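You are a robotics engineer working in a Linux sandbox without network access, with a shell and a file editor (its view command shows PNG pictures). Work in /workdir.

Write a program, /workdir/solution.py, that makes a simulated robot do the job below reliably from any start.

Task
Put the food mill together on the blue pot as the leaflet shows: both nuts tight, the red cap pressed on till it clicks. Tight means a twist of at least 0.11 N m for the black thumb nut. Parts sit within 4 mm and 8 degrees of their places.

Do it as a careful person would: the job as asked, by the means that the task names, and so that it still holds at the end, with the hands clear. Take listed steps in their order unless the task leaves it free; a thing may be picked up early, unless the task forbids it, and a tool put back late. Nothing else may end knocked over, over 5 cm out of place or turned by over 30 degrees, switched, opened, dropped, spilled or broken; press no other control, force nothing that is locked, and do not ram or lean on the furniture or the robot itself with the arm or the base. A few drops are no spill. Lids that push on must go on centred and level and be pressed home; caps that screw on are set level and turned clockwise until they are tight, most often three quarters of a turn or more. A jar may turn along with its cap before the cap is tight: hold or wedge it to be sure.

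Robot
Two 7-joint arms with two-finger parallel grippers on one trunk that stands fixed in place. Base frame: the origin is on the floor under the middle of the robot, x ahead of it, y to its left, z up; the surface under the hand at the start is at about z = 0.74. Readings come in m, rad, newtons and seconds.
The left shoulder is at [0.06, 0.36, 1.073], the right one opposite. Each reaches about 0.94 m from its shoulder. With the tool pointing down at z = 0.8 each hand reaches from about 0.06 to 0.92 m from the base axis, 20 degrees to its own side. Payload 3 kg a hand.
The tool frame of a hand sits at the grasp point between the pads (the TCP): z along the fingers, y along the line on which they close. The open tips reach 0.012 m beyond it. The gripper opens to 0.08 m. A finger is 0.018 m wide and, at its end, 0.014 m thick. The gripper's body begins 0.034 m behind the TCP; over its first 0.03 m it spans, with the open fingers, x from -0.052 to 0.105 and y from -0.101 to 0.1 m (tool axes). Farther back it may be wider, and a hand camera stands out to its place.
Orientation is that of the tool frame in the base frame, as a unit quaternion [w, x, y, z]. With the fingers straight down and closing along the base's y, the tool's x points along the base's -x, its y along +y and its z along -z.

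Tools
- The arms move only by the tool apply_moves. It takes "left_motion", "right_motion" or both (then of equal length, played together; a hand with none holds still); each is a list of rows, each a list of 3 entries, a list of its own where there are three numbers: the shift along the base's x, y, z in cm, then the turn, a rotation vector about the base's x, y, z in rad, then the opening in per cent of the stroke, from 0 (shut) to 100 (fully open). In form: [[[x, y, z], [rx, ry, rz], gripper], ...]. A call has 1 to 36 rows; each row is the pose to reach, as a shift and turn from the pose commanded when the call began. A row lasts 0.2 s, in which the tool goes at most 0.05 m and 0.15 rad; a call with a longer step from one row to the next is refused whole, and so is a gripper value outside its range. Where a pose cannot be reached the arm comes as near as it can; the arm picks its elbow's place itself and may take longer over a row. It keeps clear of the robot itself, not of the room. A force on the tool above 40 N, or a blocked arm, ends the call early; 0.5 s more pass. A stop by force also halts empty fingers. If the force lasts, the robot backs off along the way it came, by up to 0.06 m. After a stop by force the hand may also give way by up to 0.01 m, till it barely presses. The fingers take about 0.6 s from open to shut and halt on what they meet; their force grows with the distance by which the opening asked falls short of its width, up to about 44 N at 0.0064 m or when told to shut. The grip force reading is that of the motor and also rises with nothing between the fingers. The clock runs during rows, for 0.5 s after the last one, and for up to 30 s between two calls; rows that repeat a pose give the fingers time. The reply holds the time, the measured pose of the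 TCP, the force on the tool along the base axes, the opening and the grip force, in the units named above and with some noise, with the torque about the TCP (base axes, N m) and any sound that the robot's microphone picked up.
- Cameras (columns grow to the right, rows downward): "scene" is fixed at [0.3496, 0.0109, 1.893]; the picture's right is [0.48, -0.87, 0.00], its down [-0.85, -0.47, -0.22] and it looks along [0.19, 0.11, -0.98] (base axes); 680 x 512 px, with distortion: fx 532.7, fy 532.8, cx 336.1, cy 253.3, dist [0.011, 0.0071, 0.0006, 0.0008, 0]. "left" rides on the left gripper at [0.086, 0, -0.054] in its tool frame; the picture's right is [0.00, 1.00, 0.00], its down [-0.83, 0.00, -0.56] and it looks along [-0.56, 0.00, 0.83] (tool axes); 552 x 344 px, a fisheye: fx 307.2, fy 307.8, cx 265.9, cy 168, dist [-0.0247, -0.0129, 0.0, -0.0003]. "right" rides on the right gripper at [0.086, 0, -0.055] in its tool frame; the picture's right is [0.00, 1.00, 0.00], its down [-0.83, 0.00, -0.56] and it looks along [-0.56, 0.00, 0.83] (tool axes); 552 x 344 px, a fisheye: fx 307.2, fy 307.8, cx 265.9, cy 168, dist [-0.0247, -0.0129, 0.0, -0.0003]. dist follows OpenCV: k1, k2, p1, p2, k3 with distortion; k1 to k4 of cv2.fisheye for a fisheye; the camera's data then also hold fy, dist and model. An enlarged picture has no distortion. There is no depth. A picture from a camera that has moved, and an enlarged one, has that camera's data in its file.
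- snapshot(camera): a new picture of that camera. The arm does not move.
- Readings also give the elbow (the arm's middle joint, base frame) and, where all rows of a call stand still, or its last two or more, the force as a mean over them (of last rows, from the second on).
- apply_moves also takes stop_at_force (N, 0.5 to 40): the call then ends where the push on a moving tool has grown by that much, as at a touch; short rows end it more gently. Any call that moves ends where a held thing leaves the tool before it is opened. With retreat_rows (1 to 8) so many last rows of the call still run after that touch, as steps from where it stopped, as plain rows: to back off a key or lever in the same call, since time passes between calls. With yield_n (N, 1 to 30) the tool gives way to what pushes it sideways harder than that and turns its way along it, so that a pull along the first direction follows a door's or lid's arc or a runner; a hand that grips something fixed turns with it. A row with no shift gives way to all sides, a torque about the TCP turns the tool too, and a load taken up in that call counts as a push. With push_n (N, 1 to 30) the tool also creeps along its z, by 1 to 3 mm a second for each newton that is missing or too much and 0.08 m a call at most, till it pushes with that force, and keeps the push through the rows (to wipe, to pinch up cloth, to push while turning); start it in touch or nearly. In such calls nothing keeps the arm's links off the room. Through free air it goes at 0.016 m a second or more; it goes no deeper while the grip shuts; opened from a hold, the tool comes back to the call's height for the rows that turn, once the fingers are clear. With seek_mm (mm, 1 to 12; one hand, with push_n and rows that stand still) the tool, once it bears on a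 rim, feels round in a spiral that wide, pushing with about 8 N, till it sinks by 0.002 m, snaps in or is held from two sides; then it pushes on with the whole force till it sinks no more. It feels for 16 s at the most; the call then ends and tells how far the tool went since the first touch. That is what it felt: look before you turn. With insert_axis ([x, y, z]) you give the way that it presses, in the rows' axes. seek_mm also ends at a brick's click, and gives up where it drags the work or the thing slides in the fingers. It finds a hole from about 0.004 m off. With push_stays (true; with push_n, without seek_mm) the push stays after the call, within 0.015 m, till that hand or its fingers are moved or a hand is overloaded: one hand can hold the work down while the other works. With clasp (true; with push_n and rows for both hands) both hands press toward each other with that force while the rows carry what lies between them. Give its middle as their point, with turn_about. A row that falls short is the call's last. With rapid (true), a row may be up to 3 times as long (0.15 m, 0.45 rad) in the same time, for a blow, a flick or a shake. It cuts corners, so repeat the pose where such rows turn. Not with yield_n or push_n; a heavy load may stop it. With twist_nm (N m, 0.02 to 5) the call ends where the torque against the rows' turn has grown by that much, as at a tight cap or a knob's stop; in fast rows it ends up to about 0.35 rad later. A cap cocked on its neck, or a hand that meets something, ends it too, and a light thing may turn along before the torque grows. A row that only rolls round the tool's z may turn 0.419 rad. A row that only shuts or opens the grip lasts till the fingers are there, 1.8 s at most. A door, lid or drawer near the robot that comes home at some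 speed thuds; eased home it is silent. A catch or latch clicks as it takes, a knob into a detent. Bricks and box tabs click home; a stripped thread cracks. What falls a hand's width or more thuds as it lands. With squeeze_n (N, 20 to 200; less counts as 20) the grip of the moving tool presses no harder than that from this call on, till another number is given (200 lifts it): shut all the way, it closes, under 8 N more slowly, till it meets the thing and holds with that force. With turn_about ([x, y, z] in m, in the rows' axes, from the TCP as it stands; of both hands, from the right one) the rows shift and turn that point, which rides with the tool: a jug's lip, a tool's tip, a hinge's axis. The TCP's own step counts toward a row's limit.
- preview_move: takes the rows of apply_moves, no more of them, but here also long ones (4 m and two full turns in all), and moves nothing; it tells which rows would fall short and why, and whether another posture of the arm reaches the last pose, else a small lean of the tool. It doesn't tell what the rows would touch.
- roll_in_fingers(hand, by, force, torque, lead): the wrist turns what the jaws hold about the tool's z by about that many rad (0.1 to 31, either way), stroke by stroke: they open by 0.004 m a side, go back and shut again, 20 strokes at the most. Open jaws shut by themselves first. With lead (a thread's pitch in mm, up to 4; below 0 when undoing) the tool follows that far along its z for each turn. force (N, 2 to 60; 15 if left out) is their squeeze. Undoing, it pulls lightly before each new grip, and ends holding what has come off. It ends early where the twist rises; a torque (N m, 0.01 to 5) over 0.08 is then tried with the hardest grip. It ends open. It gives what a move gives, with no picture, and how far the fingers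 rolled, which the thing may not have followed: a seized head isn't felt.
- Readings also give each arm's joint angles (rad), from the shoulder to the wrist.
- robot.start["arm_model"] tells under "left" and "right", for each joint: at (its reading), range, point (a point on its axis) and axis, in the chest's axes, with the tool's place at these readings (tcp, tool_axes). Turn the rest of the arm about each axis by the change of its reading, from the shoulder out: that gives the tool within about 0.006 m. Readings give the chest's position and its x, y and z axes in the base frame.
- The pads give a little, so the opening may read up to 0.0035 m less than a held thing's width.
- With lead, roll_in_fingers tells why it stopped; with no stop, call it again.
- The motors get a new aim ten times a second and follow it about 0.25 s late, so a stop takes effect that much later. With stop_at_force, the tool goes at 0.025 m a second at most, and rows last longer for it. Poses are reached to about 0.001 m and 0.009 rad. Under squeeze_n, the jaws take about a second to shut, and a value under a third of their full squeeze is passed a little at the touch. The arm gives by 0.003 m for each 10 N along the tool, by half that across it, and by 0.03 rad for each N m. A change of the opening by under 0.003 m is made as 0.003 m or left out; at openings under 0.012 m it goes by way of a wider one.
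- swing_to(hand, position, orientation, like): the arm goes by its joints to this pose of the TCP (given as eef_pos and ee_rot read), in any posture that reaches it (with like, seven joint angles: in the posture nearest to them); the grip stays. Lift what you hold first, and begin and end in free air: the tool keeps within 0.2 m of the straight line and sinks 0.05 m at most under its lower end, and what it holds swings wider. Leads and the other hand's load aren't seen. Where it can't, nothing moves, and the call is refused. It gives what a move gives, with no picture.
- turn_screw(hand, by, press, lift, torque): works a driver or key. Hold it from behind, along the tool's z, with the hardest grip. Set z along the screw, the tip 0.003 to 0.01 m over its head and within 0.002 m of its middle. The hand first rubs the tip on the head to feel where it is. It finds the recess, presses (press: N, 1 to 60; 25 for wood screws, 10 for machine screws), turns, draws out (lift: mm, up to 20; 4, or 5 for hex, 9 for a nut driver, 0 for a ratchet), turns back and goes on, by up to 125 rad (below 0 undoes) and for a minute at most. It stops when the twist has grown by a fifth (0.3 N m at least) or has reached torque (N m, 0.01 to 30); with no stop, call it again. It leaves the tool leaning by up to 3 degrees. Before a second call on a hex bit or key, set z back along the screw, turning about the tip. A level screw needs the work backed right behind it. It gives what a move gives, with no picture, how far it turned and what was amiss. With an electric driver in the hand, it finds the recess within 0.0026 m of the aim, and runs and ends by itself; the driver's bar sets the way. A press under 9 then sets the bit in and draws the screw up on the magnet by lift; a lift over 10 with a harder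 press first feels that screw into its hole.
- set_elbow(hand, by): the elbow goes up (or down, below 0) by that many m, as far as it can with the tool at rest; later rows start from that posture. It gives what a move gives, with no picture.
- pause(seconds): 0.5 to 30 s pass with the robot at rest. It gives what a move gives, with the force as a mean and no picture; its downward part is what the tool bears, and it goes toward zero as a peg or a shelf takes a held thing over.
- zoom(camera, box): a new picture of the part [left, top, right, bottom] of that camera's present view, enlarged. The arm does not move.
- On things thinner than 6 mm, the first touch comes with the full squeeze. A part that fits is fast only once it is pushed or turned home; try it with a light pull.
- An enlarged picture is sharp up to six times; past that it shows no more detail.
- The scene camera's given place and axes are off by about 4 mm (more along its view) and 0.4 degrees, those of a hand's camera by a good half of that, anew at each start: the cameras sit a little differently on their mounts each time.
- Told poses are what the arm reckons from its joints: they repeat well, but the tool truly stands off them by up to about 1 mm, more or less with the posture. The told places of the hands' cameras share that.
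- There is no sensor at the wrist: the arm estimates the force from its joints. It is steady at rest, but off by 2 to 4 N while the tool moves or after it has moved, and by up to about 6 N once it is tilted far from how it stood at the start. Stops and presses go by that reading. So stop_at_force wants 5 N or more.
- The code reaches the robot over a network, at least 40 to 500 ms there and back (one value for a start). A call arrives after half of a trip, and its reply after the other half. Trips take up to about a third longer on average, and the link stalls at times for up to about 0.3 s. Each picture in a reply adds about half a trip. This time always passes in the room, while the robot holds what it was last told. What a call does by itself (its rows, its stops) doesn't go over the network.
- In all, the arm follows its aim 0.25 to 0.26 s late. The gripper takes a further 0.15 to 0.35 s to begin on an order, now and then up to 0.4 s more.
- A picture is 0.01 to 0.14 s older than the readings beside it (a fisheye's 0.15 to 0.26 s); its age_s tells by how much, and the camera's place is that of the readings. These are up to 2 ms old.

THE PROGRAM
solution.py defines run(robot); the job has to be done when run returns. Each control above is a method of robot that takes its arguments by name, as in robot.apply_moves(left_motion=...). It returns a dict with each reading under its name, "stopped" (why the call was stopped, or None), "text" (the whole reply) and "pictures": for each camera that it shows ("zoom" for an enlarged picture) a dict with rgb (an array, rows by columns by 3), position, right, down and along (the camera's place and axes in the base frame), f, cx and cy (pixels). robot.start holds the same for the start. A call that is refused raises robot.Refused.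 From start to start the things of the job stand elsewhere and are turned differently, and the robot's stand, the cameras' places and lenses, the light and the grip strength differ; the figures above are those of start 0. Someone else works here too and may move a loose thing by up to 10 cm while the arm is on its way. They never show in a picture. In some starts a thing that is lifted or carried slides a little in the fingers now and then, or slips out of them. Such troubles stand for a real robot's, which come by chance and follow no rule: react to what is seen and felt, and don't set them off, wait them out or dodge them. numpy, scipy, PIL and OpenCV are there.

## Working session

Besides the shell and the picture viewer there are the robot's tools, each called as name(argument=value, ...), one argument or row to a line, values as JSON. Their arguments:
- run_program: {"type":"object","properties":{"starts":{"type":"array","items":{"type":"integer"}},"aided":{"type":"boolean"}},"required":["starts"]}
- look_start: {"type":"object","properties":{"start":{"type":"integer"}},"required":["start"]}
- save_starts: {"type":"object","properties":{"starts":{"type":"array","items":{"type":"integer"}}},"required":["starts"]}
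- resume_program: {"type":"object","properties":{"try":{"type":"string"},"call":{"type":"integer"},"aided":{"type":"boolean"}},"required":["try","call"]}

Start 0 reads:
t: 0.0
left_eef_pos: [0.5328, 0.2415, 1.0482]
left_ee_rot: [-0.001, 0.0, 1.0, 0.0]
left_ft_force: [0.0, 0.0, 0.0]
left_ft_torque: [0.0, 0.0, 0.0]
left_gripper_width: 0.08
left_finger_force: 0.0
left_joint angles: [0.134, -0.154, 0.108, 2.306, 0.019, 0.99, 0.232]
left_elbow: [0.091, 0.347, 1.398]
right_eef_pos: [0.6024, -0.3084, 1.0859]
right_ee_rot: [0.0, -0.001, 1.0, 0.0]
right_ft_force: [0.0, 0.0, 0.0]
right_ft_torque: [0.0, 0.0, 0.0]
right_gripper_width: 0.08
right_finger_force: 0.1
right_joint angles: [0.075, -0.019, 0.019, 2.053, 0.0, 1.108, 0.093]
right_elbow: [0.136, -0.3529, 1.3911]
chest position: [0.0001, -0.0, 1.0731]
chest axes: [[1.0, 0.0004, 0.0], [-0.0004, 1.0, 0.0], [0.0, 0.0, 1.0]]
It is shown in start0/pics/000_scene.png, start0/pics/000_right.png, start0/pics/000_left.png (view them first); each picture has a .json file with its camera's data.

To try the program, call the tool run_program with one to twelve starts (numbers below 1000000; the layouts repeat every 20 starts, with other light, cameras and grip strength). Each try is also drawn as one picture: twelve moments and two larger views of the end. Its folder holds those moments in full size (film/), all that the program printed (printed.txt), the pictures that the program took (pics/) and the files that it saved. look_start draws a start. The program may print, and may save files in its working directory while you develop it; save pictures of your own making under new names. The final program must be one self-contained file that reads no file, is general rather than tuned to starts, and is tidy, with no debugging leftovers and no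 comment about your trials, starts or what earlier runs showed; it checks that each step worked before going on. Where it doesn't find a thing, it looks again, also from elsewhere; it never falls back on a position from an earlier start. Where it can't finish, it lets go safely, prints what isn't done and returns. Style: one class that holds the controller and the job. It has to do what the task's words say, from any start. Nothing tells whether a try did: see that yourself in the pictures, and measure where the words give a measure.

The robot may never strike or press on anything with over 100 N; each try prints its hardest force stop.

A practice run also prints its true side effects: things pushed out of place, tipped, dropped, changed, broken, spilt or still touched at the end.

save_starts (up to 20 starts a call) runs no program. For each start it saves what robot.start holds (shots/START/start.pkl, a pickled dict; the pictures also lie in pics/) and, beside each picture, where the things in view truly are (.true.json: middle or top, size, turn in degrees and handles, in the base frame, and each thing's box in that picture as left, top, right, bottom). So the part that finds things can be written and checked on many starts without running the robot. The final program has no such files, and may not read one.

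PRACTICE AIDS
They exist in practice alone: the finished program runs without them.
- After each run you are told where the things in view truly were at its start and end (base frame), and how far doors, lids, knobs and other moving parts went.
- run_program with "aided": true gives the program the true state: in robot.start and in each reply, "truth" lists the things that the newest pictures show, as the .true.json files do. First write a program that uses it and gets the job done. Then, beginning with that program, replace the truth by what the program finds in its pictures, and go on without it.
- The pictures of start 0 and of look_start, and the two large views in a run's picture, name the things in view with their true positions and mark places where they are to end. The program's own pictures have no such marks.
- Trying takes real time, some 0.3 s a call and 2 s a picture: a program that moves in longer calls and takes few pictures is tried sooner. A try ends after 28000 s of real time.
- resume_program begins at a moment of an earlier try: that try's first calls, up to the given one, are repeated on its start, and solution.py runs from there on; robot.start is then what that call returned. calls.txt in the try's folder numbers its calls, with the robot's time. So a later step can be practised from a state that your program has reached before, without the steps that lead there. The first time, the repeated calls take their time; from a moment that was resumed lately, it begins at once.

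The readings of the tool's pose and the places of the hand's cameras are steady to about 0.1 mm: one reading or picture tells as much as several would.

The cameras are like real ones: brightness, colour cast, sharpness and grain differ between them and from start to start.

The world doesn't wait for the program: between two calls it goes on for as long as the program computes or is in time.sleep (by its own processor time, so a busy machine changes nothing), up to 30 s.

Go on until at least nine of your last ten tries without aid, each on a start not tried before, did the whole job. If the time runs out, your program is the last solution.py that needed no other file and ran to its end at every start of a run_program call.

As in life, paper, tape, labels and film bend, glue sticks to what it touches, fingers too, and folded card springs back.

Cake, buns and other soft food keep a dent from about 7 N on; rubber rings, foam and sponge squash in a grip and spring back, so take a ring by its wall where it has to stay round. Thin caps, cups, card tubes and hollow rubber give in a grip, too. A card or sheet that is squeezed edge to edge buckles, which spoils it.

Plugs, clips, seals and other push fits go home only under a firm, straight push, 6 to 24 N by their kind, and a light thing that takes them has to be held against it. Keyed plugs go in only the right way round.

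```bash
cd /workdir; ls -laR . | head -50; cat start0/pics/*.json; nproc; free -g; python3 -c "import cv2, scipy, numpy; print(cv2.__version__, scipy.__version__, numpy.__version__)"; python3 --version
```

```text
.:
total 16
drwxr-xr-x  4 agent agent 4096 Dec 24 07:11 .
drwxr-xr-x 22 root  root  4096 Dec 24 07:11 ..
drwxr-xr-x  2 agent agent 4096 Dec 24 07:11 pics
drwxr-xr-x  3 agent agent 4096 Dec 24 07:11 start0

./pics:
total 8
drwxr-xr-x 2 agent agent 4096 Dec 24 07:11 .
drwxr-xr-x 4 agent agent 4096 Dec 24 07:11 ..

./start0:
total 12
drwxr-xr-x 3 agent agent 4096 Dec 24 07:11 .
drwxr-xr-x 4 agent agent 4096 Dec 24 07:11 ..
drwxr-xr-x 2 agent agent 4096 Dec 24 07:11 pics

./start0/pics:
total 1080
drwxr-xr-x 2 agent agent   4096 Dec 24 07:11 .
drwxr-xr-x 3 agent agent   4096 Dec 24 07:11 ..
-rw-r--r-- 1 agent agent    269 Jan  1  1970 000_left.json
-rw-r--r-- 1 agent agent 280620 Jan  1  1970 000_left.png
-rw-r--r-- 1 agent agent    269 Jan  1  1970 000_right.json
-rw-r--r-- 1 agent agent 308622 Jan  1  1970 000_right.png
-rw-r--r-- 1 agent agent    273 Jan  1  1970 000_scene.json
-rw-r--r-- 1 agent agent 487726 Jan  1  1970 000_scene.png
{"position": [0.4467, 0.2416, 1.1033], "right": [-0.0017, 1.0, 0.0008], "down": [0.8275, 0.001, 0.5615], "along": [0.5615, 0.0015, -0.8275], "f": 307.2, "cx": 265.9, "cy": 168.0, "fy": 307.8, "dist": [-0.0247, -0.0129, 0.0, -0.0003], "model": "fisheye", "age_s": 0.179}{"position": [0.5172, -0.3084, 1.1404], "right": [-0.0021, 1.0, 0.0005], "down": [0.827, 0.0014, 0.5622], "along": [0.5622, 0.0016, -0.827], "f": 307.2, "cx": 265.9, "cy": 168.0, "fy": 307.8, "dist": [-0.0247, -0.0129, 0.0, -0.0003], "model": "fisheye", "age_s": 0.257}{"position": [0.3496, 0.0109, 1.893], "right": [0.4842, -0.8749, 0.0], "down": [-0.8538, -0.4725, -0.2187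], "along": [0.1914, 0.1059, -0.9758], "f": 532.7, "cx": 336.1, "cy": 253.3, "fy": 532.8, "dist": [0.011, 0.0071, 0.0006, 0.0008, 0], "model": "radial", "age_s": 0.077}2
               total        used        free      shared  buff/cache   available
Mem:               3           0           3           0           0           3
Swap:              0           0           0
4.12.0 1.16.1 2.3.5
Python 3.13.15
```

View /workdir/start0/pics/000_scene.png

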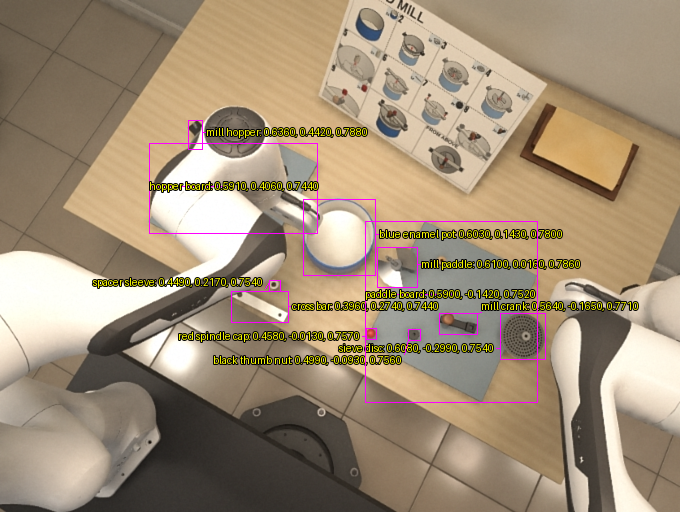

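View /workdir/start0/pics/000_right.png

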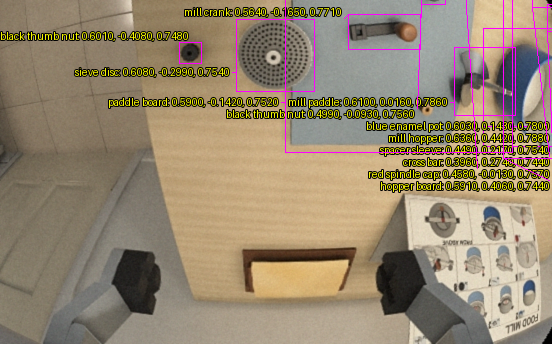

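View /workdir/start0/pics/000_left.png

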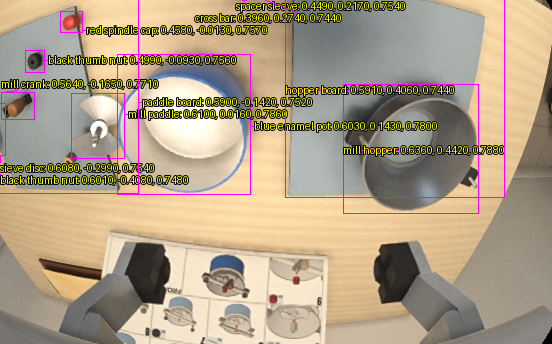

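save_starts(
  starts=[0,1,2,3,4,5,6,7,8,9,10,11,12,13,14,15,16,17,18,19],
)

```text
shots/0: start.pkl, pics/000_scene.true.json, pics/000_right.true.json, pics/000_left.true.json
shots/1: start.pkl, pics/000_scene.true.json, pics/000_right.true.json, pics/000_left.true.json
shots/2: start.pkl, pics/000_scene.true.json, pics/000_right.true.json, pics/000_left.true.json
shots/3: start.pkl, pics/000_scene.true.json, pics/000_right.true.json, pics/000_left.true.json
shots/4: start.pkl, pics/000_scene.true.json, pics/000_right.true.json, pics/000_left.true.json
shots/5: start.pkl, pics/000_scene.true.json, pics/000_right.true.json, pics/000_left.true.json
shots/6: start.pkl, pics/000_scene.true.json, pics/000_right.true.json, pics/000_left.true.json
shots/7: start.pkl, pics/000_scene.true.json, pics/000_right.true.json, pics/000_left.true.json
shots/8: start.pkl, pics/000_scene.true.json, pics/000_right.true.json, pics/000_left.true.json
shots/9: start.pkl, pics/000_scene.true.json, pics/000_right.true.json, pics/000_left.true.json
shots/10: start.pkl, pics/000_scene.true.json, pics/000_right.true.json, pics/000_left.true.json
shots/11: start.pkl, pics/000_scene.true.json, pics/000_right.true.json, pics/000_left.true.json
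shots/12: start.pkl, pics/000_scene.true.json, pics/000_right.true.json, pics/000_left.true.json
shots/13: start.pkl, pics/000_scene.true.json, pics/000_right.true.json, pics/000_left.true.json
shots/14: start.pkl, pics/000_scene.true.json, pics/000_right.true.json, pics/000_left.true.json
shots/15: start.pkl, pics/000_scene.true.json, pics/000_right.true.json, pics/000_left.true.json
shots/16: start.pkl, pics/000_scene.true.json, pics/000_right.true.json, pics/000_left.true.json
shots/17: start.pkl, pics/000_scene.true.json, pics/000_right.true.json, pics/000_left.true.json
shots/18: start.pkl, pics/000_scene.true.json, pics/000_right.true.json, pics/000_left.true.json
shots/19: start.pkl, pics/000_scene.true.json, pics/000_right.true.json, pics/000_left.true.json
```

```bash
cd /workdir; cat > solution.py <<'EOF'
import numpy as np
from PIL import Image
def run(robot):
    s = robot.start
    print({k:(v if k!='pictures' else {c:list(p.keys()) for c,p in v.items()}) for k,v in s.items()})
    for i,b in enumerate([[310,0,560,200],[320,0,440,90],[420,20,550,130],[315,50,430,150],[400,90,530,200],[360,220,550,400],[220,190,420,340]]):
        r = robot.zoom(camera='scene', box=b)
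        print(r['text'])
        print({k:(v if k!='rgb' else v.shape) for k,v in r['pictures']['zoom'].items()})
EOF
```

```text
(no output)
```

run_program(
  starts=[0],
  aided=true,
)

```text
start 0: the program ran to its end; ended at 4 s after 7 calls; force stops 0; side effects: none; picture: runs/002_start0/film.png
truly, at the start (base frame, m): blue enamel pot middle [0.603, 0.143, 0.78], turned 178.0 degrees; mill hopper middle [0.636, 0.442, 0.788], turned 72.0 degrees; sieve disc middle [0.608, -0.299, 0.754], turned -3.0 degrees; mill paddle middle [0.61, 0.016, 0.786], turned -84.0 degrees; spacer sleeve middle [0.449, 0.217, 0.754], turned 34.0 degrees; cross bar middle [0.396, 0.274, 0.744], turned -88.0 degrees; mill crank middle [0.564, -0.165, 0.771], turned 103.0 degrees; black thumb nut middle [0.601, -0.408, 0.748], turned -14.0 degrees; black thumb nut middle [0.499, -0.093, 0.756], turned 73.0 degrees; red spindle cap middle [0.458, -0.013, 0.757], turned -59.0 degrees; hopper board middle [0.591, 0.406, 0.744], turned -89.0 degrees; paddle board middle [0.59, -0.142, 0.752], turned -89.0 degrees
truly, at the end (base frame, m): blue enamel pot middle [0.603, 0.143, 0.78], turned 178.0 degrees; mill hopper middle [0.636, 0.442, 0.788], turned 72.0 degrees; sieve disc middle [0.608, -0.299, 0.754], turned -3.0 degrees; mill paddle middle [0.61, 0.016, 0.786], turned -84.0 degrees; spacer sleeve middle [0.449, 0.217, 0.754], turned 34.0 degrees; cross bar middle [0.396, 0.274, 0.744], turned -88.0 degrees; mill crank middle [0.564, -0.165, 0.771], turned 103.0 degrees; black thumb nut middle [0.601, -0.408, 0.748], turned -14.0 degrees; black thumb nut middle [0.499, -0.093, 0.756], turned 73.0 degrees; red spindle cap middle [0.458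, -0.013, 0.757], turned -59.0 degrees; hopper board middle [0.591, 0.406, 0.744], turned -89.0 degrees; paddle board middle [0.59, -0.142, 0.752], turned -89.0 degrees
.1129]], 'axis': [[0.0, 0.0, 1.0], [-0.0749, 0.9972, 0.0], [-0.0196, -0.0015, 0.9998], [-0.0939, 0.9956, -0.0004], [0.8908, 0.0839, -0.4465], [-0.0936, 0.9956, 0.0002], [-0.0002, 0.0002, -1.0]], 'slides': [False, False, False, False, False, False, False], 'tcp': [0.6023, -0.3087, 0.0129], 'tool_axes': [[-1.0, -0.0007, 0.0002], [-0.0007, 1.0, 0.0002], [-0.0002, 0.0002, -1.0]]}}}
2.57 times; it has an f, cx and cy of its own
{'position': array([0.3496, 0.0109, 1.893 ]), 'right': array([ 0.4842, -0.8749,  0.    ]), 'down': array([-0.8538, -0.4725, -0.2187]), 'along': array([ 0.1914,  0.1059, -0.9758]), 'f': 1370.0, 'cx': 86.5, 'cy': 650.0, 'age_s': 0.078, 'rgb': (513, 680, 3)}
5.68 times; it has an f, cx and cy of its own
{'position': array([0.3496, 0.0109, 1.893 ]), 'right': array([ 0.4842, -0.8749,  0.    ]), 'down': array([-0.8538, -0.4725, -0.2187]), 'along': array([ 0.1914,  0.1059, -0.9758]), 'f': 3023.5, 'cx': 91.6, 'cy': 1436.5, 'age_s': 0.096, 'rgb': (513, 680, 3)}
4.68 times; it has an f, cx and cy of its own
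{'position': array([0.3496, 0.0109, 1.893 ]), 'right': array([ 0.4842, -0.8749,  0.    ]), 'down': array([-0.8538, -0.4725, -0.2187]), 'along': array([ 0.1914,  0.1059, -0.9758]), 'f': 2491.1, 'cx': -354.1, 'cy': 1088.1, 'age_s': 0.085, 'rgb': (513, 680, 3)}
5.14 times; it has an f, cx and cy of its own
{'position': array([0.3496, 0.0109, 1.893 ]), 'right': array([ 0.4842, -0.8749,  0.    ]), 'down': array([-0.8538, -0.4725, -0.2187]), 'along': array([ 0.1914,  0.1059, -0.9758]), 'f': 2737.9, 'cx': 153.3, 'cy': 1043.4, 'age_s': 0.093, 'rgb': (513, 680, 3)}
4.67 times; it has an f, cx and cy of its own
{'position': array([0.3496, 0.0109, 1.893 ]), 'right': array([ 0.4842, -0.8749,  0.    ]), 'down': array([-0.8538, -0.4725, -0.2187]), 'along': array([ 0.1914,  0.1059, -0.9758]), 'f': 2487.4, 'cx': -260.4, 'cy': 761.5, 'age_s': 0.092, 'rgb': (513, 680, 3)}
2.86 times; it has an f, cx and cy of its own
{'position': array([0.3496, 0.0109, 1.893 ]), 'right': array([ 0.4842, -0.8749,  0.    ]), 'down': array([-0.8538, -0.4725, -0.2187]), 'along': array([ 0.1914,  0.1059, -0.9758]), 'f': 1521.6, 'cx': 1.3, 'cy': 94.9, 'age_s': 0.1, 'rgb': (513, 680, 3)}
3.40 times; it has an f, cx and cy of its own
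{'position': array([0.3496, 0.0109, 1.893 ]), 'right': array([ 0.4842, -0.8749,  0.    ]), 'down': array([-0.8538, -0.4725, -0.2187]), 'along': array([ 0.1914,  0.1059, -0.9758]), 'f': 1811.6, 'cx': 394.7, 'cy': 216.8, 'age_s': 0.099, 'rgb': (513, 680, 3)}
```

```bash
cd /workdir; ls -R runs | head -50; cat runs/002_start0/printed.txt | head -c 6000; echo; cat shots/0/pics/000_scene.true.json; cat runs/002_start0/calls.txt
```

```text
runs:
002_start0

runs/002_start0:
calls.txt
film
film.png
pics
printed.txt
solution.py

runs/002_start0/film:
00_0s.png
01_0s.png
02_0s.png
03_0s.png
04_0s.png
05_0s.png
06_4s.png
07_4s.png
08_4s.png
09_4s.png
10_4s.png
11_4s.png

runs/002_start0/pics:
000_left.json
000_left.png
000_right.json
000_right.png
000_scene.json
000_scene.png
001_zoom.json
001_zoom.png
002_zoom.json
002_zoom.png
003_zoom.json
003_zoom.png
004_zoom.json
004_zoom.png
005_zoom.json
005_zoom.png
006_zoom.json
006_zoom.png
007_zoom.json
007_zoom.png
{'stopped': None, 'text': 't: 0.0\nleft_eef_pos: [0.5328, 0.2415, 1.0482]\nleft_ee_rot: [-0.001, 0.0, 1.0, 0.0]\nleft_ft_force: [0.0, 0.0, 0.0]\nleft_ft_torque: [0.0, 0.0, 0.0]\nleft_gripper_width: 0.08\nleft_finger_force: 0.0\nleft_joint angles: [0.134, -0.154, 0.108, 2.306, 0.019, 0.99, 0.232]\nleft_elbow: [0.091, 0.347, 1.398]\nright_eef_pos: [0.6024, -0.3084, 1.0859]\nright_ee_rot: [0.0, -0.001, 1.0, 0.0]\nright_ft_force: [0.0, 0.0, 0.0]\nright_ft_torque: [0.0, 0.0, 0.0]\nright_gripper_width: 0.08\nright_finger_force: 0.1\nright_joint angles: [0.075, -0.019, 0.019, 2.053, 0.0, 1.108, 0.093]\nright_elbow: [0.136, -0.3529, 1.3911]\nchest position: [0.0001, -0.0, 1.0731]\nchest axes: [[1.0, 0.0004, 0.0], [-0.0004, 1.0, 0.0], [0.0, 0.0, 1.0]]', 't': 0.0, 'left_eef_pos': [0.5328, 0.2415, 1.0482], 'left_ee_rot': [-0.001, 0.0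, 1.0, 0.0], 'left_ft_force': [0.0, 0.0, 0.0], 'left_ft_torque': [0.0, 0.0, 0.0], 'left_gripper_width': 0.08, 'left_finger_force': 0.0, 'left_joint angles': [0.134, -0.154, 0.108, 2.306, 0.019, 0.99, 0.232], 'left_elbow': [0.091, 0.347, 1.398], 'right_eef_pos': [0.6024, -0.3084, 1.0859], 'right_ee_rot': [0.0, -0.001, 1.0, 0.0], 'right_ft_force': [0.0, 0.0, 0.0], 'right_ft_torque': [0.0, 0.0, 0.0], 'right_gripper_width': 0.08, 'right_finger_force': 0.1, 'right_joint angles': [0.075, -0.019, 0.019, 2.053, 0.0, 1.108, 0.093], 'right_elbow': [0.136, -0.3529, 1.3911], 'chest position': [0.0001, -0.0, 1.0731], 'chest axes': [[1.0, 0.0004, 0.0], [-0.0004, 1.0, 0.0], [0.0, 0.0, 1.0]], 'truth': [{'name': 'blue enamel pot', 'centre': [0.603, 0.143, 0.78], 'size': [0.15, 0.15, 0.08], 'yaw': 178.0, 'tilt': 0, 'foot_top_z': [0.74, 0.82]}, {'name': 'mill hopper', 'centre': [0.636, 0.442, 0.788], 'size': [0.224, 0.174, 0.081], 'yaw': 72.0, 'tilt': 0, 'foot_top_z': [0.748, 0.829]}, {'name': 'sieve disc', 'centre': [0.608, -0.299, 0.754], 'size': [0.097, 0.097, 0.018], 'yaw': -3.0, 'tilt': 7, 'foot_top_z': [0.74, 0.769]}, {'name': 'mill paddle', 'centre': [0.61, 0.016, 0.786], 'size': [0.091, 0.091, 0.086], 'yaw': -84.0, 'tilt': 25, 'foot_top_z': [0.724, 0.847]}, {'name': 'spacer sleeve', 'centre': [0.449, 0.217, 0.754], 'size': [0.02, 0.02, 0.028], 'yaw': 34.0, 'tilt': 0, 'foot_top_z': [0.74, 0.768]}, {'name': 'cross bar', 'centre': [0.396, 0.274, 0.744], 'size': [0.224, 0.022, 0.008], 'yaw': -88.0, 'tilt': 0, 'foot_top_z': [0.74, 0.748]}, {'name': 'mill crank', 'centre': [0.564, -0.165, 0.771], 'size': [0.078, 0.024, 0.046], 'yaw': 103.0, 'tilt': 0, 'foot_top_z': [0.748, 0.794]}, {'name': 'black thumb nut', 'centre': [0.601, -0.408, 0.748], 'size': [0.024, 0.024, 0.016], 'yaw': -14.0,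 'tilt': 0, 'foot_top_z': [0.74, 0.756]}, {'name': 'black thumb nut', 'centre': [0.499, -0.093, 0.756], 'size': [0.024, 0.024, 0.016], 'yaw': 73.0, 'tilt': 0, 'foot_top_z': [0.748, 0.764]}, {'name': 'red spindle cap', 'centre': [0.458, -0.013, 0.757], 'size': [0.02, 0.02, 0.018], 'yaw': -59.0, 'tilt': 0, 'foot_top_z': [0.748, 0.766]}, {'name': 'hopper board', 'centre': [0.591, 0.406, 0.744], 'size': [0.27, 0.3, 0.008], 'yaw': -89.0, 'tilt': 0, 'foot_top_z': [0.74, 0.748]}, {'name': 'paddle board', 'centre': [0.59, -0.142, 0.752], 'size': [0.27, 0.3, 0.024], 'yaw': -89.0, 'tilt': 0, 'foot_top_z': [0.74, 0.764]}], 'pictures': {'scene': ['position', 'right', 'down', 'along', 'f', 'cx', 'cy', 'fy', 'dist', 'model', 'age_s', 'rgb'], 'right': ['position', 'right', 'down', 'along', 'f', 'cx', 'cy', 'fy', 'dist', 'model', 'age_s', 'rgb'], 'left': ['position', 'right', 'down', 'along', 'f', 'cx', 'cy', 'fy', 'dist', 'model', 'age_s', 'rgb']}, 'arm_model': {'left': {'at': [0.13509, -0.15289, 0.10804, 2.30593, 0.01937, 0.9889, 0.23161], 'range': [[-2.86234, 2.86234], [-1.72788, 1.72788], [-2.86234, 2.86234], [0.10472, 3.03687], [-2.86234, 2.86234], [-0.57596, 3.12414], [-3.64774, 2.07694]], 'point': [[0.06, 0.36, 0.0], [0.06, 0.36, 0.0], [0.0123, 0.3665, 0.3123], [0.0914, 0.3467, 0.3248], [0.4473, 0.2614, 0.1823], [0.4473, 0.2614, 0.1823], [0.5329, 0.2413, 0.0752]], 'axis': [[0.0, 0.0, -1.0], [0.1346, 0.9909, 0.0], [0.1509, -0.0205, -0.9883], [0.2395, 0.9708, 0.0164], [-0.8126, 0.1912, 0.5505], [0.2292, 0.9734, 0.0003], [0.001, -0.0006, 1.0]], 'slides': [False, False, False, False, False, False, False], 'tcp': [0.5328, 0.2413, -0.0248], 'tool_axes': [[-1.0, -0.0003, 0.001], [-0.0003, 1.0, 0.0006], [-0.001, 0.0006, -1.0]]}, 'right': {'at': [0.07505, -0.01972, 0.01902, 2.05338, 0.0007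, 1.10811, 0.09303], 'range': [[-2.86234, 2.86234], [-1.72788, 1.72788], [-2.86234, 2.86234], [0.10472, 3.03687], [-2.86234, 2.86234], [-0.57596, 3.12414], [-3.64774, 2.07694]], 'point': [[0.06, -0.36, 0.0], [0.06, -0.36, 0.0], [0.0538, -0.3605, 0.3159], [0.1359, -0.3527, 0.3176], [0.5147, -0.317, 0.2199], [0.5147, -0.317, 0.2199], [0.6023, -0.3088, 0.1129]], 'axis': [[0.0, 0.0, 1.0], [-0.0749, 0.9972, 0.0], [-0.0196, -0.0015, 0.9998], [-0.0939, 0.9956, -0.0004], [0.8908, 0.0839, -0.4465], [-0.0936, 0.9956, 0.0002], [-0.0002, 0.0002, -1.0]], 'slides': [False, False, False, False, False, False, False], 'tcp': [0.6023, -0.3087, 0.0129], 'tool_axes': [[-1.0, -0.0007, 0.0002], [-0.0007, 1.0, 0.0002], [-0.0002, 0.0002, -1.0]]}}}
2.57 times; it has an f, cx and cy of its own
{'position': array([0.3496, 0.0109, 1.893 ]), 'right': array([ 0.4842, -0.8749,  0.    ]), 'down': array([-0.8538, -0.4725, -0.2187]), 'along': array([ 0.1914,  0.1059, -0.9758]), 'f': 1370.0, 'cx': 86.5, 'cy': 650.0, 'age_s': 0.078, 'rgb': (513, 680, 3)}
5.68 times; it has an f, cx and cy of its own
{'position': array([0.3496, 0.0109, 1.893 ]), 'right': array([ 0.4842, -0.8749,  0.    ]), 'down': array([-0.8538, -0.4725, -0.2187]), 'along': array([ 0.1914,  0.1059, -0.9758]), 'f': 3023.5, 'cx': 91.6, 'cy': 1436.5, 'age_s': 0.096, 'rgb': (513, 680, 3)}
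4.68 times; it has an f, cx and cy of its own
{'position': array([0.3496, 0.0109, 1.893 ]), 'right': array([ 0.4842, -0.8749,  0.    ]), 'down': array([-0.8538, -0.4725, -0.2187]), 'along': array([ 0.1914,  0.1059, -0.9758]),
{"time_s": 0.0, "things": [{"name": "blue enamel pot", "centre": [0.603, 0.143, 0.78], "size": [0.15, 0.15, 0.08], "yaw": 178.0, "tilt": 0, "foot_top_z": [0.74, 0.82], "box": [303, 199, 375, 275]}, {"name": "mill hopper", "centre": [0.636, 0.442, 0.788], "size": [0.224, 0.174, 0.081], "yaw": 72.0, "tilt": 0, "foot_top_z": [0.748, 0.829], "box": [188, 120, 202, 149]}, {"name": "sieve disc", "centre": [0.608, -0.299, 0.754], "size": [0.097, 0.097, 0.018], "yaw": -3.0, "tilt": 7, "foot_top_z": [0.74, 0.769], "box": [500, 313, 545, 359]}, {"name": "mill paddle", "centre": [0.61, 0.016, 0.786], "size": [0.091, 0.091, 0.086], "yaw": -84.0, "tilt": 25, "foot_top_z": [0.724, 0.847], "box": [377, 247, 417, 287]}, {"name": "spacer sleeve", "centre": [0.449, 0.217, 0.754], "size": [0.02, 0.02, 0.028], "yaw": 34.0, "tilt": 0, "foot_top_z": [0.74, 0.768], "box": [269, 280, 280, 291]}, {"name": "cross bar", "centre": [0.396, 0.274, 0.744], "size": [0.224, 0.022, 0.008], "yaw": -88.0, "tilt": 0, "foot_top_z": [0.74, 0.748], "box": [231, 291, 288, 322]}, {"name": "mill crank", "centre": [0.564, -0.165, 0.771], "size": [0.078, 0.024, 0.046], "yaw": 103.0, "tilt": 0, "foot_top_z": [0.748, 0.794], "box": [439, 313, 477, 334]}, {"name": "black thumb nut", "centre": [0.601, -0.408, 0.748], "size": [0.024, 0.024, 0.016], "yaw": -14.0, "tilt": 0, "foot_top_z": [0.74, 0.756]}, {"name": "black thumb nut", "centre": [0.499, -0.093, 0.756], "size": [0.024, 0.024, 0.016], "yaw": 73.0, "tilt": 0, "foot_top_z": [0.748, 0.764], "box": [408, 329, 420, 340]}, {"name": "red spindle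 cap", "centre": [0.458, -0.013, 0.757], "size": [0.02, 0.02, 0.018], "yaw": -59.0, "tilt": 0, "foot_top_z": [0.748, 0.766], "box": [366, 328, 376, 339]}, {"name": "hopper board", "centre": [0.591, 0.406, 0.744], "size": [0.27, 0.3, 0.008], "yaw": -89.0, "tilt": 0, "foot_top_z": [0.74, 0.748], "box": [149, 143, 317, 233]}, {"name": "paddle board", "centre": [0.59, -0.142, 0.752], "size": [0.27, 0.3, 0.024], "yaw": -89.0, "tilt": 0, "foot_top_z": [0.74, 0.764], "box": [365, 221, 537, 402]}]}1 0.2 s zoom
2 0.8 s zoom
3 1.3 s zoom
4 1.8 s zoom
5 2.3 s zoom
6 2.9 s zoom
7 3.4 s zoom
```

View /workdir/runs/002_start0/pics/001_zoom.png

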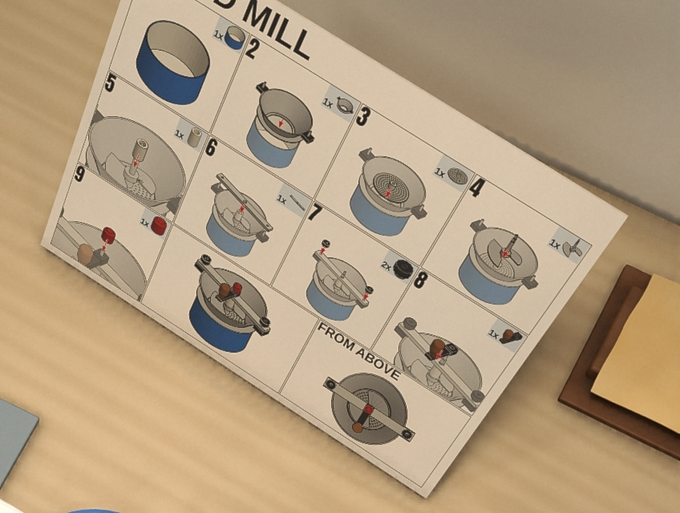

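View /workdir/runs/002_start0/pics/006_zoom.png

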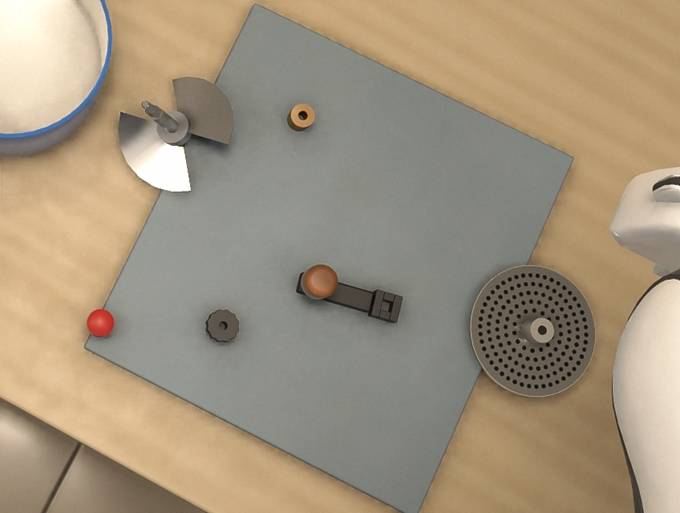

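View /workdir/runs/002_start0/film.png

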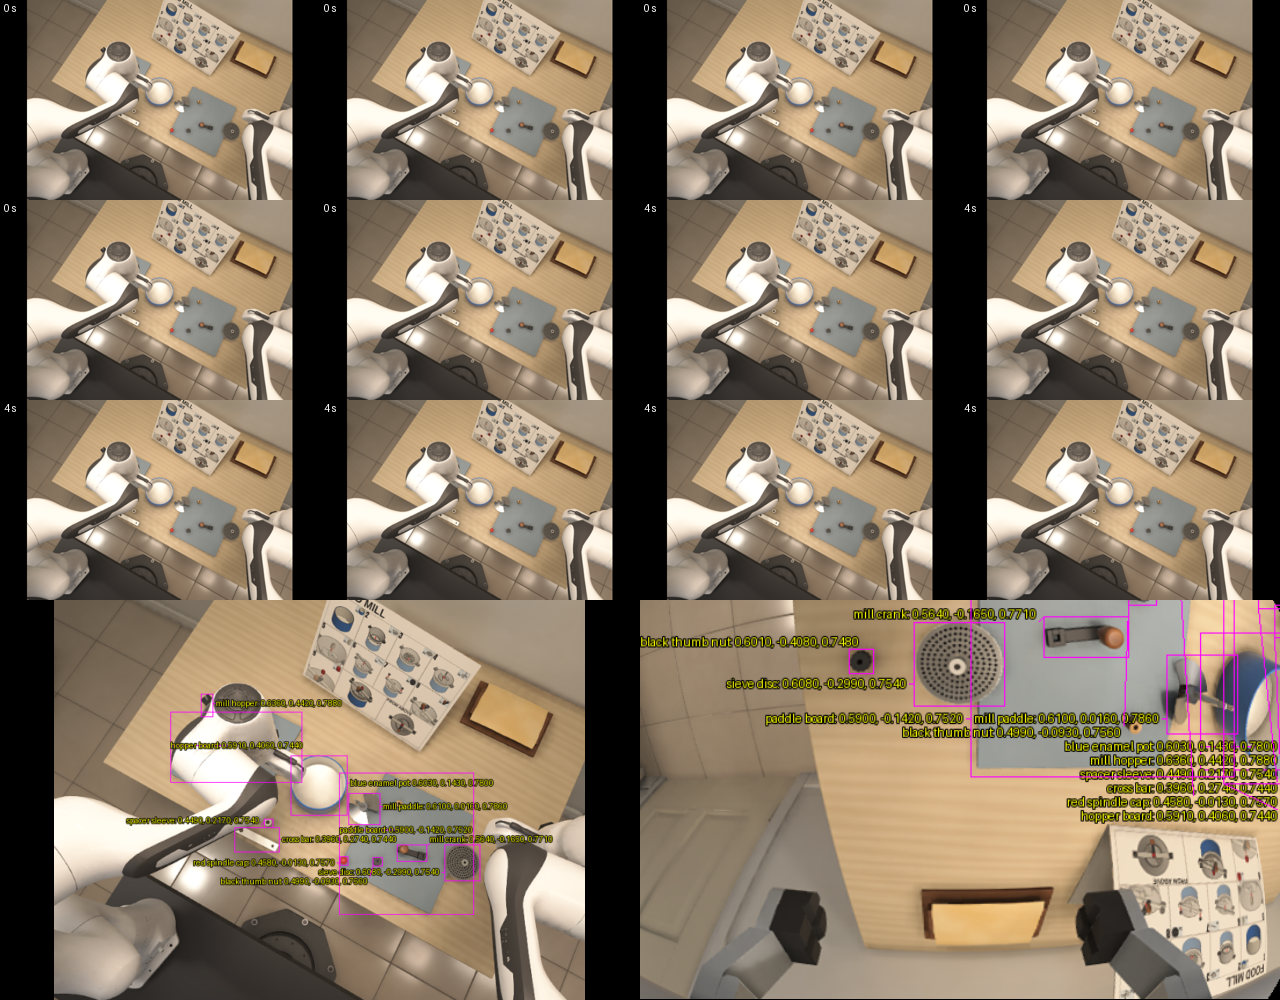

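```bash
cd /workdir; cat > summ.py <<'EOF'
import json,pickle,numpy as np
from PIL import Image
for s in range(20):
    T={}
    for c in ['scene','left','right']:
        for t in json.load(open(f'shots/{s}/pics/000_{c}.true.json'))['things']:
            T[(t['name'],tuple(t['centre']))]=t
    st=pickle.load(open(f'shots/{s}/start.pkl','rb'))
    print('---',s,st['left_eef_pos'],st['right_eef_pos'],np.round(st['pictures']['scene']['position'],2))
    for k,t in T.items():
        print('   %-16s'%t['name'][:16],t['centre'],t['size'] if s<1 or 'board' in t['name'] else '',int(t['yaw']),t['tilt'],t['foot_top_z'][0])
EOF
python3 summ.py | head -120
python3 - <<'EOF'
import pickle,numpy as np
from PIL import Image
for k in range(0,20,4):
    ims=[pickle.load(open(f'/workdir/shots/{s}/start.pkl','rb'))['pictures']['scene']['rgb'] for s in range(k,k+4)]
    print([i.shape for i in ims])
    Image.fromarray(np.vstack([np.hstack(ims[:2]),np.hstack(ims[2:])])).save(f'/workdir/pics/m{k}.png')
EOF
```

```text
--- 0 [0.5328, 0.2415, 1.0482] [0.6024, -0.3084, 1.0859] [0.35 0.01 1.89]
   blue enamel pot  [0.603, 0.143, 0.78] [0.15, 0.15, 0.08] 178 0 0.74
   mill hopper      [0.636, 0.442, 0.788] [0.224, 0.174, 0.081] 72 0 0.748
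   sieve disc       [0.608, -0.299, 0.754] [0.097, 0.097, 0.018] -3 7 0.74
   mill paddle      [0.61, 0.016, 0.786] [0.091, 0.091, 0.086] -84 25 0.724
   spacer sleeve    [0.449, 0.217, 0.754] [0.02, 0.02, 0.028] 34 0 0.74
   cross bar        [0.396, 0.274, 0.744] [0.224, 0.022, 0.008] -88 0 0.74
   mill crank       [0.564, -0.165, 0.771] [0.078, 0.024, 0.046] 103 0 0.748
   black thumb nut  [0.601, -0.408, 0.748] [0.024, 0.024, 0.016] -14 0 0.74
   black thumb nut  [0.499, -0.093, 0.756] [0.024, 0.024, 0.016] 73 0 0.748
   red spindle cap  [0.458, -0.013, 0.757] [0.02, 0.02, 0.018] -59 0 0.748
   hopper board     [0.591, 0.406, 0.744] [0.27, 0.3, 0.008] -89 0 0.74
   paddle board     [0.59, -0.142, 0.752] [0.27, 0.3, 0.024] -89 0 0.74
--- 1 [0.6179, 0.3177, 1.0074] [0.6415, -0.2167, 1.0933] [0.1  0.07 2.21]
   blue enamel pot  [0.645, 0.172, 0.78]  -67 0 0.74
   mill hopper      [0.656, 0.572, 0.788]  -85 0 0.748
   sieve disc       [0.826, -0.161, 0.757]  3 9 0.74
   mill paddle      [0.719, -0.028, 0.791]  -177 0 0.748
   spacer sleeve    [0.503, 0.295, 0.754]  95 0 0.74
   cross bar        [0.486, 0.47, 0.752]  -74 0 0.748
   mill crank       [0.647, -0.137, 0.771]  23 0 0.748
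   black thumb nut  [0.529, -0.181, 0.756]  -57 0 0.748
   black thumb nut  [0.569, -0.136, 0.756]  -87 0 0.748
   red spindle cap  [0.744, -0.222, 0.757]  110 0 0.748
   food mill leafle [0.93, 0.268, 0.873]  -98 0 0.74
   hopper board     [0.612, 0.568, 0.744] [0.27, 0.3, 0.008] -85 0 0.74
   paddle board     [0.67, -0.116, 0.752] [0.27, 0.3, 0.024] -88 0 0.74
--- 2 [0.5324, 0.1028, 1.0507] [0.4583, -0.3843, 1.0154] [0.25 0.09 1.87]
   blue enamel pot  [0.562, 0.066, 0.78]  9 0 0.74
   mill hopper      [0.603, 0.318, 0.788]  90 0 0.748
   sieve disc       [0.668, -0.31, 0.757]  165 0 0.748
   mill paddle      [0.723, -0.007, 0.783]  81 0 0.74
   spacer sleeve    [0.432, 0.026, 0.754]  110 0 0.74
   cross bar        [0.445, 0.426, 0.752]  87 0 0.748
   mill crank       [0.543, -0.213, 0.771]  -143 0 0.748
   black thumb nut  [0.537, -0.407, 0.748]  -134 0 0.74
   black thumb nut  [0.436, -0.413, 0.748]  23 0 0.74
   red spindle cap  [0.511, -0.319, 0.757]  -103 0 0.748
   paddle board     [0.58, -0.225, 0.752] [0.27, 0.3, 0.024] -90 0 0.74
   hopper board     [0.568, 0.37, 0.744] [0.27, 0.3, 0.008] -98 0 0.74
--- 3 [0.6641, 0.1238, 1.078] [0.5654, -0.3074, 1.0562] [0.2  0.79 1.55]
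   blue enamel pot  [0.595, 0.044, 0.78]  170 0 0.74
   mill hopper      [0.571, 0.424, 0.788]  68 0 0.748
   sieve disc       [0.684, -0.339, 0.756]  116 9 0.737
   mill paddle      [0.465, -0.125, 0.791]  115 0 0.748
   spacer sleeve    [0.794, -0.176, 0.754]  -50 0 0.74
   cross bar        [0.4, 0.299, 0.752]  -82 0 0.748
   mill crank       [0.506, -0.241, 0.771]  153 0 0.748
   black thumb nut  [0.566, -0.312, 0.756]  -36 0 0.748
   black thumb nut  [0.391, 0.035, 0.748]  -154 0 0.74
   red spindle cap  [0.502, -0.317, 0.757]  -102 0 0.748
   paddle board     [0.53, -0.225, 0.752] [0.27, 0.3, 0.024] -90 0 0.74
   food mill leafle [0.892, 0.102, 0.873]  -81 0 0.74
   hopper board     [0.521, 0.381, 0.744] [0.27, 0.3, 0.008] -85 0 0.74
--- 4 [0.5088, 0.112, 1.0678] [0.4551, -0.3015, 1.0547] [ 0.37 -0.09  1.86]
   blue enamel pot  [0.614, 0.187, 0.78]  11 0 0.74
   mill hopper      [0.576, 0.504, 0.788]  -79 0 0.748
   sieve disc       [0.61, -0.19, 0.757]  -90 0 0.748
   mill paddle      [0.61, -0.06, 0.794]  -90 0 0.751
   spacer sleeve    [0.671, -0.31, 0.754]  52 0 0.74
   cross bar        [0.419, 0.455, 0.752]  -102 0 0.748
   mill crank       [0.505, -0.164, 0.771]  -90 0 0.748
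   black thumb nut  [0.385, 0.128, 0.748]  58 0 0.74
   black thumb nut  [0.459, -0.084, 0.756]  37 0 0.748
   red spindle cap  [0.412, -0.153, 0.757]  -119 0 0.748
   paddle board     [0.53, -0.125, 0.752] [0.27, 0.3, 0.024] -90 0 0.74
--- 5 [0.5605, 0.3395, 1.0515] [0.5024, -0.1334, 1.0516] [0.44 0.15 1.92]
   blue enamel pot  [0.674, 0.266, 0.78]  -11 0 0.74
   mill hopper      [0.673, 0.522, 0.788]  -95 0 0.748
   sieve disc       [0.743, -0.176, 0.757]  -68 0 0.748
   mill paddle      [0.656, 0.082, 0.79]  -133 4 0.743
   spacer sleeve    [0.532, 0.259, 0.754]  2 0 0.74
   cross bar        [0.546, 0.626, 0.752]  -104 0 0.748
   mill crank       [0.635, -0.101, 0.771]  108 0 0.748
   black thumb nut  [0.458, 0.003, 0.748]  32 0 0.74
   black thumb nut  [0.548, 0.167, 0.748]  -72 0 0.74
   red spindle cap  [0.788, 0.042, 0.757]  -45 0 0.748
   paddle board     [0.661, -0.051, 0.752] [0.27, 0.3, 0.024] -87 0 0.74
   hopper board     [0.628, 0.526, 0.744] [0.27, 0.3, 0.008] -95 0 0.74
--- 6 [0.5998, 0.3428, 1.0113] [0.4633, -0.2255, 1.0603] [0.12 0.14 1.87]
   blue enamel pot  [0.565, 0.16, 0.78]  -27 0 0.74
   mill hopper      [0.53, 0.447, 0.788]  -115 0 0.748
   sieve disc       [0.607, -0.229, 0.757]  152 0 0.748
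   mill paddle      [0.56, -0.06, 0.794]  -90 0 0.751
   spacer sleeve    [0.327, 0.142, 0.754]  -40 0 0.74
   cross bar        [0.344, 0.496, 0.752]  100 0 0.748
   mill crank       [0.439, -0.111, 0.771]  -175 0 0.748
   black thumb nut  [0.308, -0.198, 0.752]  -87 90 0.737
   black thumb nut  [0.653, -0.058, 0.748]  29 0 0.74
   red spindle cap  [0.569, -0.334, 0.749]  51 0 0.74
   hopper board     [0.478, 0.472, 0.744] [0.27, 0.3, 0.008] -92 0 0.74
   paddle board     [0.48, -0.125, 0.752] [0.27, 0.3, 0.024] -90 0 0.74
   food mill leafle [0.832, 0.17, 0.873]  -76 0 0.74
--- 7 [0.511, 0.1975, 1.0738] [0.5065, -0.1981, 1.0028] [0.27 0.11 1.84]
   blue enamel pot  [0.524, 0.163, 0.78]  64 0 0.74
   mill hopper      [0.525, 0.434, 0.788]  69 0 0.748
   sieve disc       [0.557, -0.228, 0.757]  -144 0 0.748
   mill paddle      [0.351, -0.3, 0.782]  69 12 0.727
   spacer sleeve    [0.369, -0.194, 0.762]  149 0 0.748
   cross bar        [0.335, 0.246, 0.749]  -85 2 0.74
   mill crank       [0.479, -0.117, 0.771]  155 0 0.748
   black thumb nut  [0.387, 0.098, 0.748]  -86 0 0.74
   black thumb nut  [0.525, -0.007, 0.756]  -63 0 0.748
   red spindle cap  [0.305, -0.083, 0.757]  -132 0 0.748
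   paddle board     [0.453, -0.129, 0.752] [0.27, 0.3, 0.024] -88 0 0.74
   food mill leafle [0.856, 0.19, 0.873]  -84 0 0.74
   hopper board     [0.468, 0.466, 0.744] [0.27, 0.3, 0.008] -87 0 0.74
--- 8 [0.5439, 0.3541, 1.0091] [0.5514, -0.1416, 1.0348] [0.15 0.3  1.86]
   blue enamel pot  [0.627, 0.224, 0.78]  -16 0 0.74
   mill hopper      [0.683, 0.473, 0.788]  -93 0 0.748
   sieve disc       [0.757, -0.195, 0.757]  -173 0 0.748
   mill paddle      [0.772, -0.053, 0.791]  99 0 0.748
   spacer sleeve    [0.477, 0.138, 0.754]  121 0 0.74
   cross bar        [0.518, 0.586, 0.752]  -69 0 0.748
   mill crank       [0.653, -0.039, 0.771]  -102 0 0.748
   black thumb nut  [0.49, 0.188, 0.748]  -172 0 0.74
   black thumb nut  [0.647, 0.05, 0.756]  -27 0 0.748
   red spindle cap  [0.453, 0.037, 0.749]  101 0 0.74
   paddle board     [0.636, -0.079, 0.752] [0.27, 0.3, 0.024] -92 0 0.74
   hopper board     [0.63, 0.513, 0.744] [0.27, 0.3, 0.008] -89 0 0.74
[(512, 680, 3), (512, 680, 3), (512, 680, 3), (512, 680, 3)]
[(512, 680, 3), (512, 680, 3), (512, 680, 3), (512, 680, 3)]
[(512, 680, 3), (512, 680, 3), (512, 680, 3), (512, 680, 3)]
[(512, 680, 3), (512, 680, 3), (512, 680, 3), (512, 680, 3)]
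[(512, 680, 3), (512, 680, 3), (512, 680, 3), (512, 680, 3)]
```

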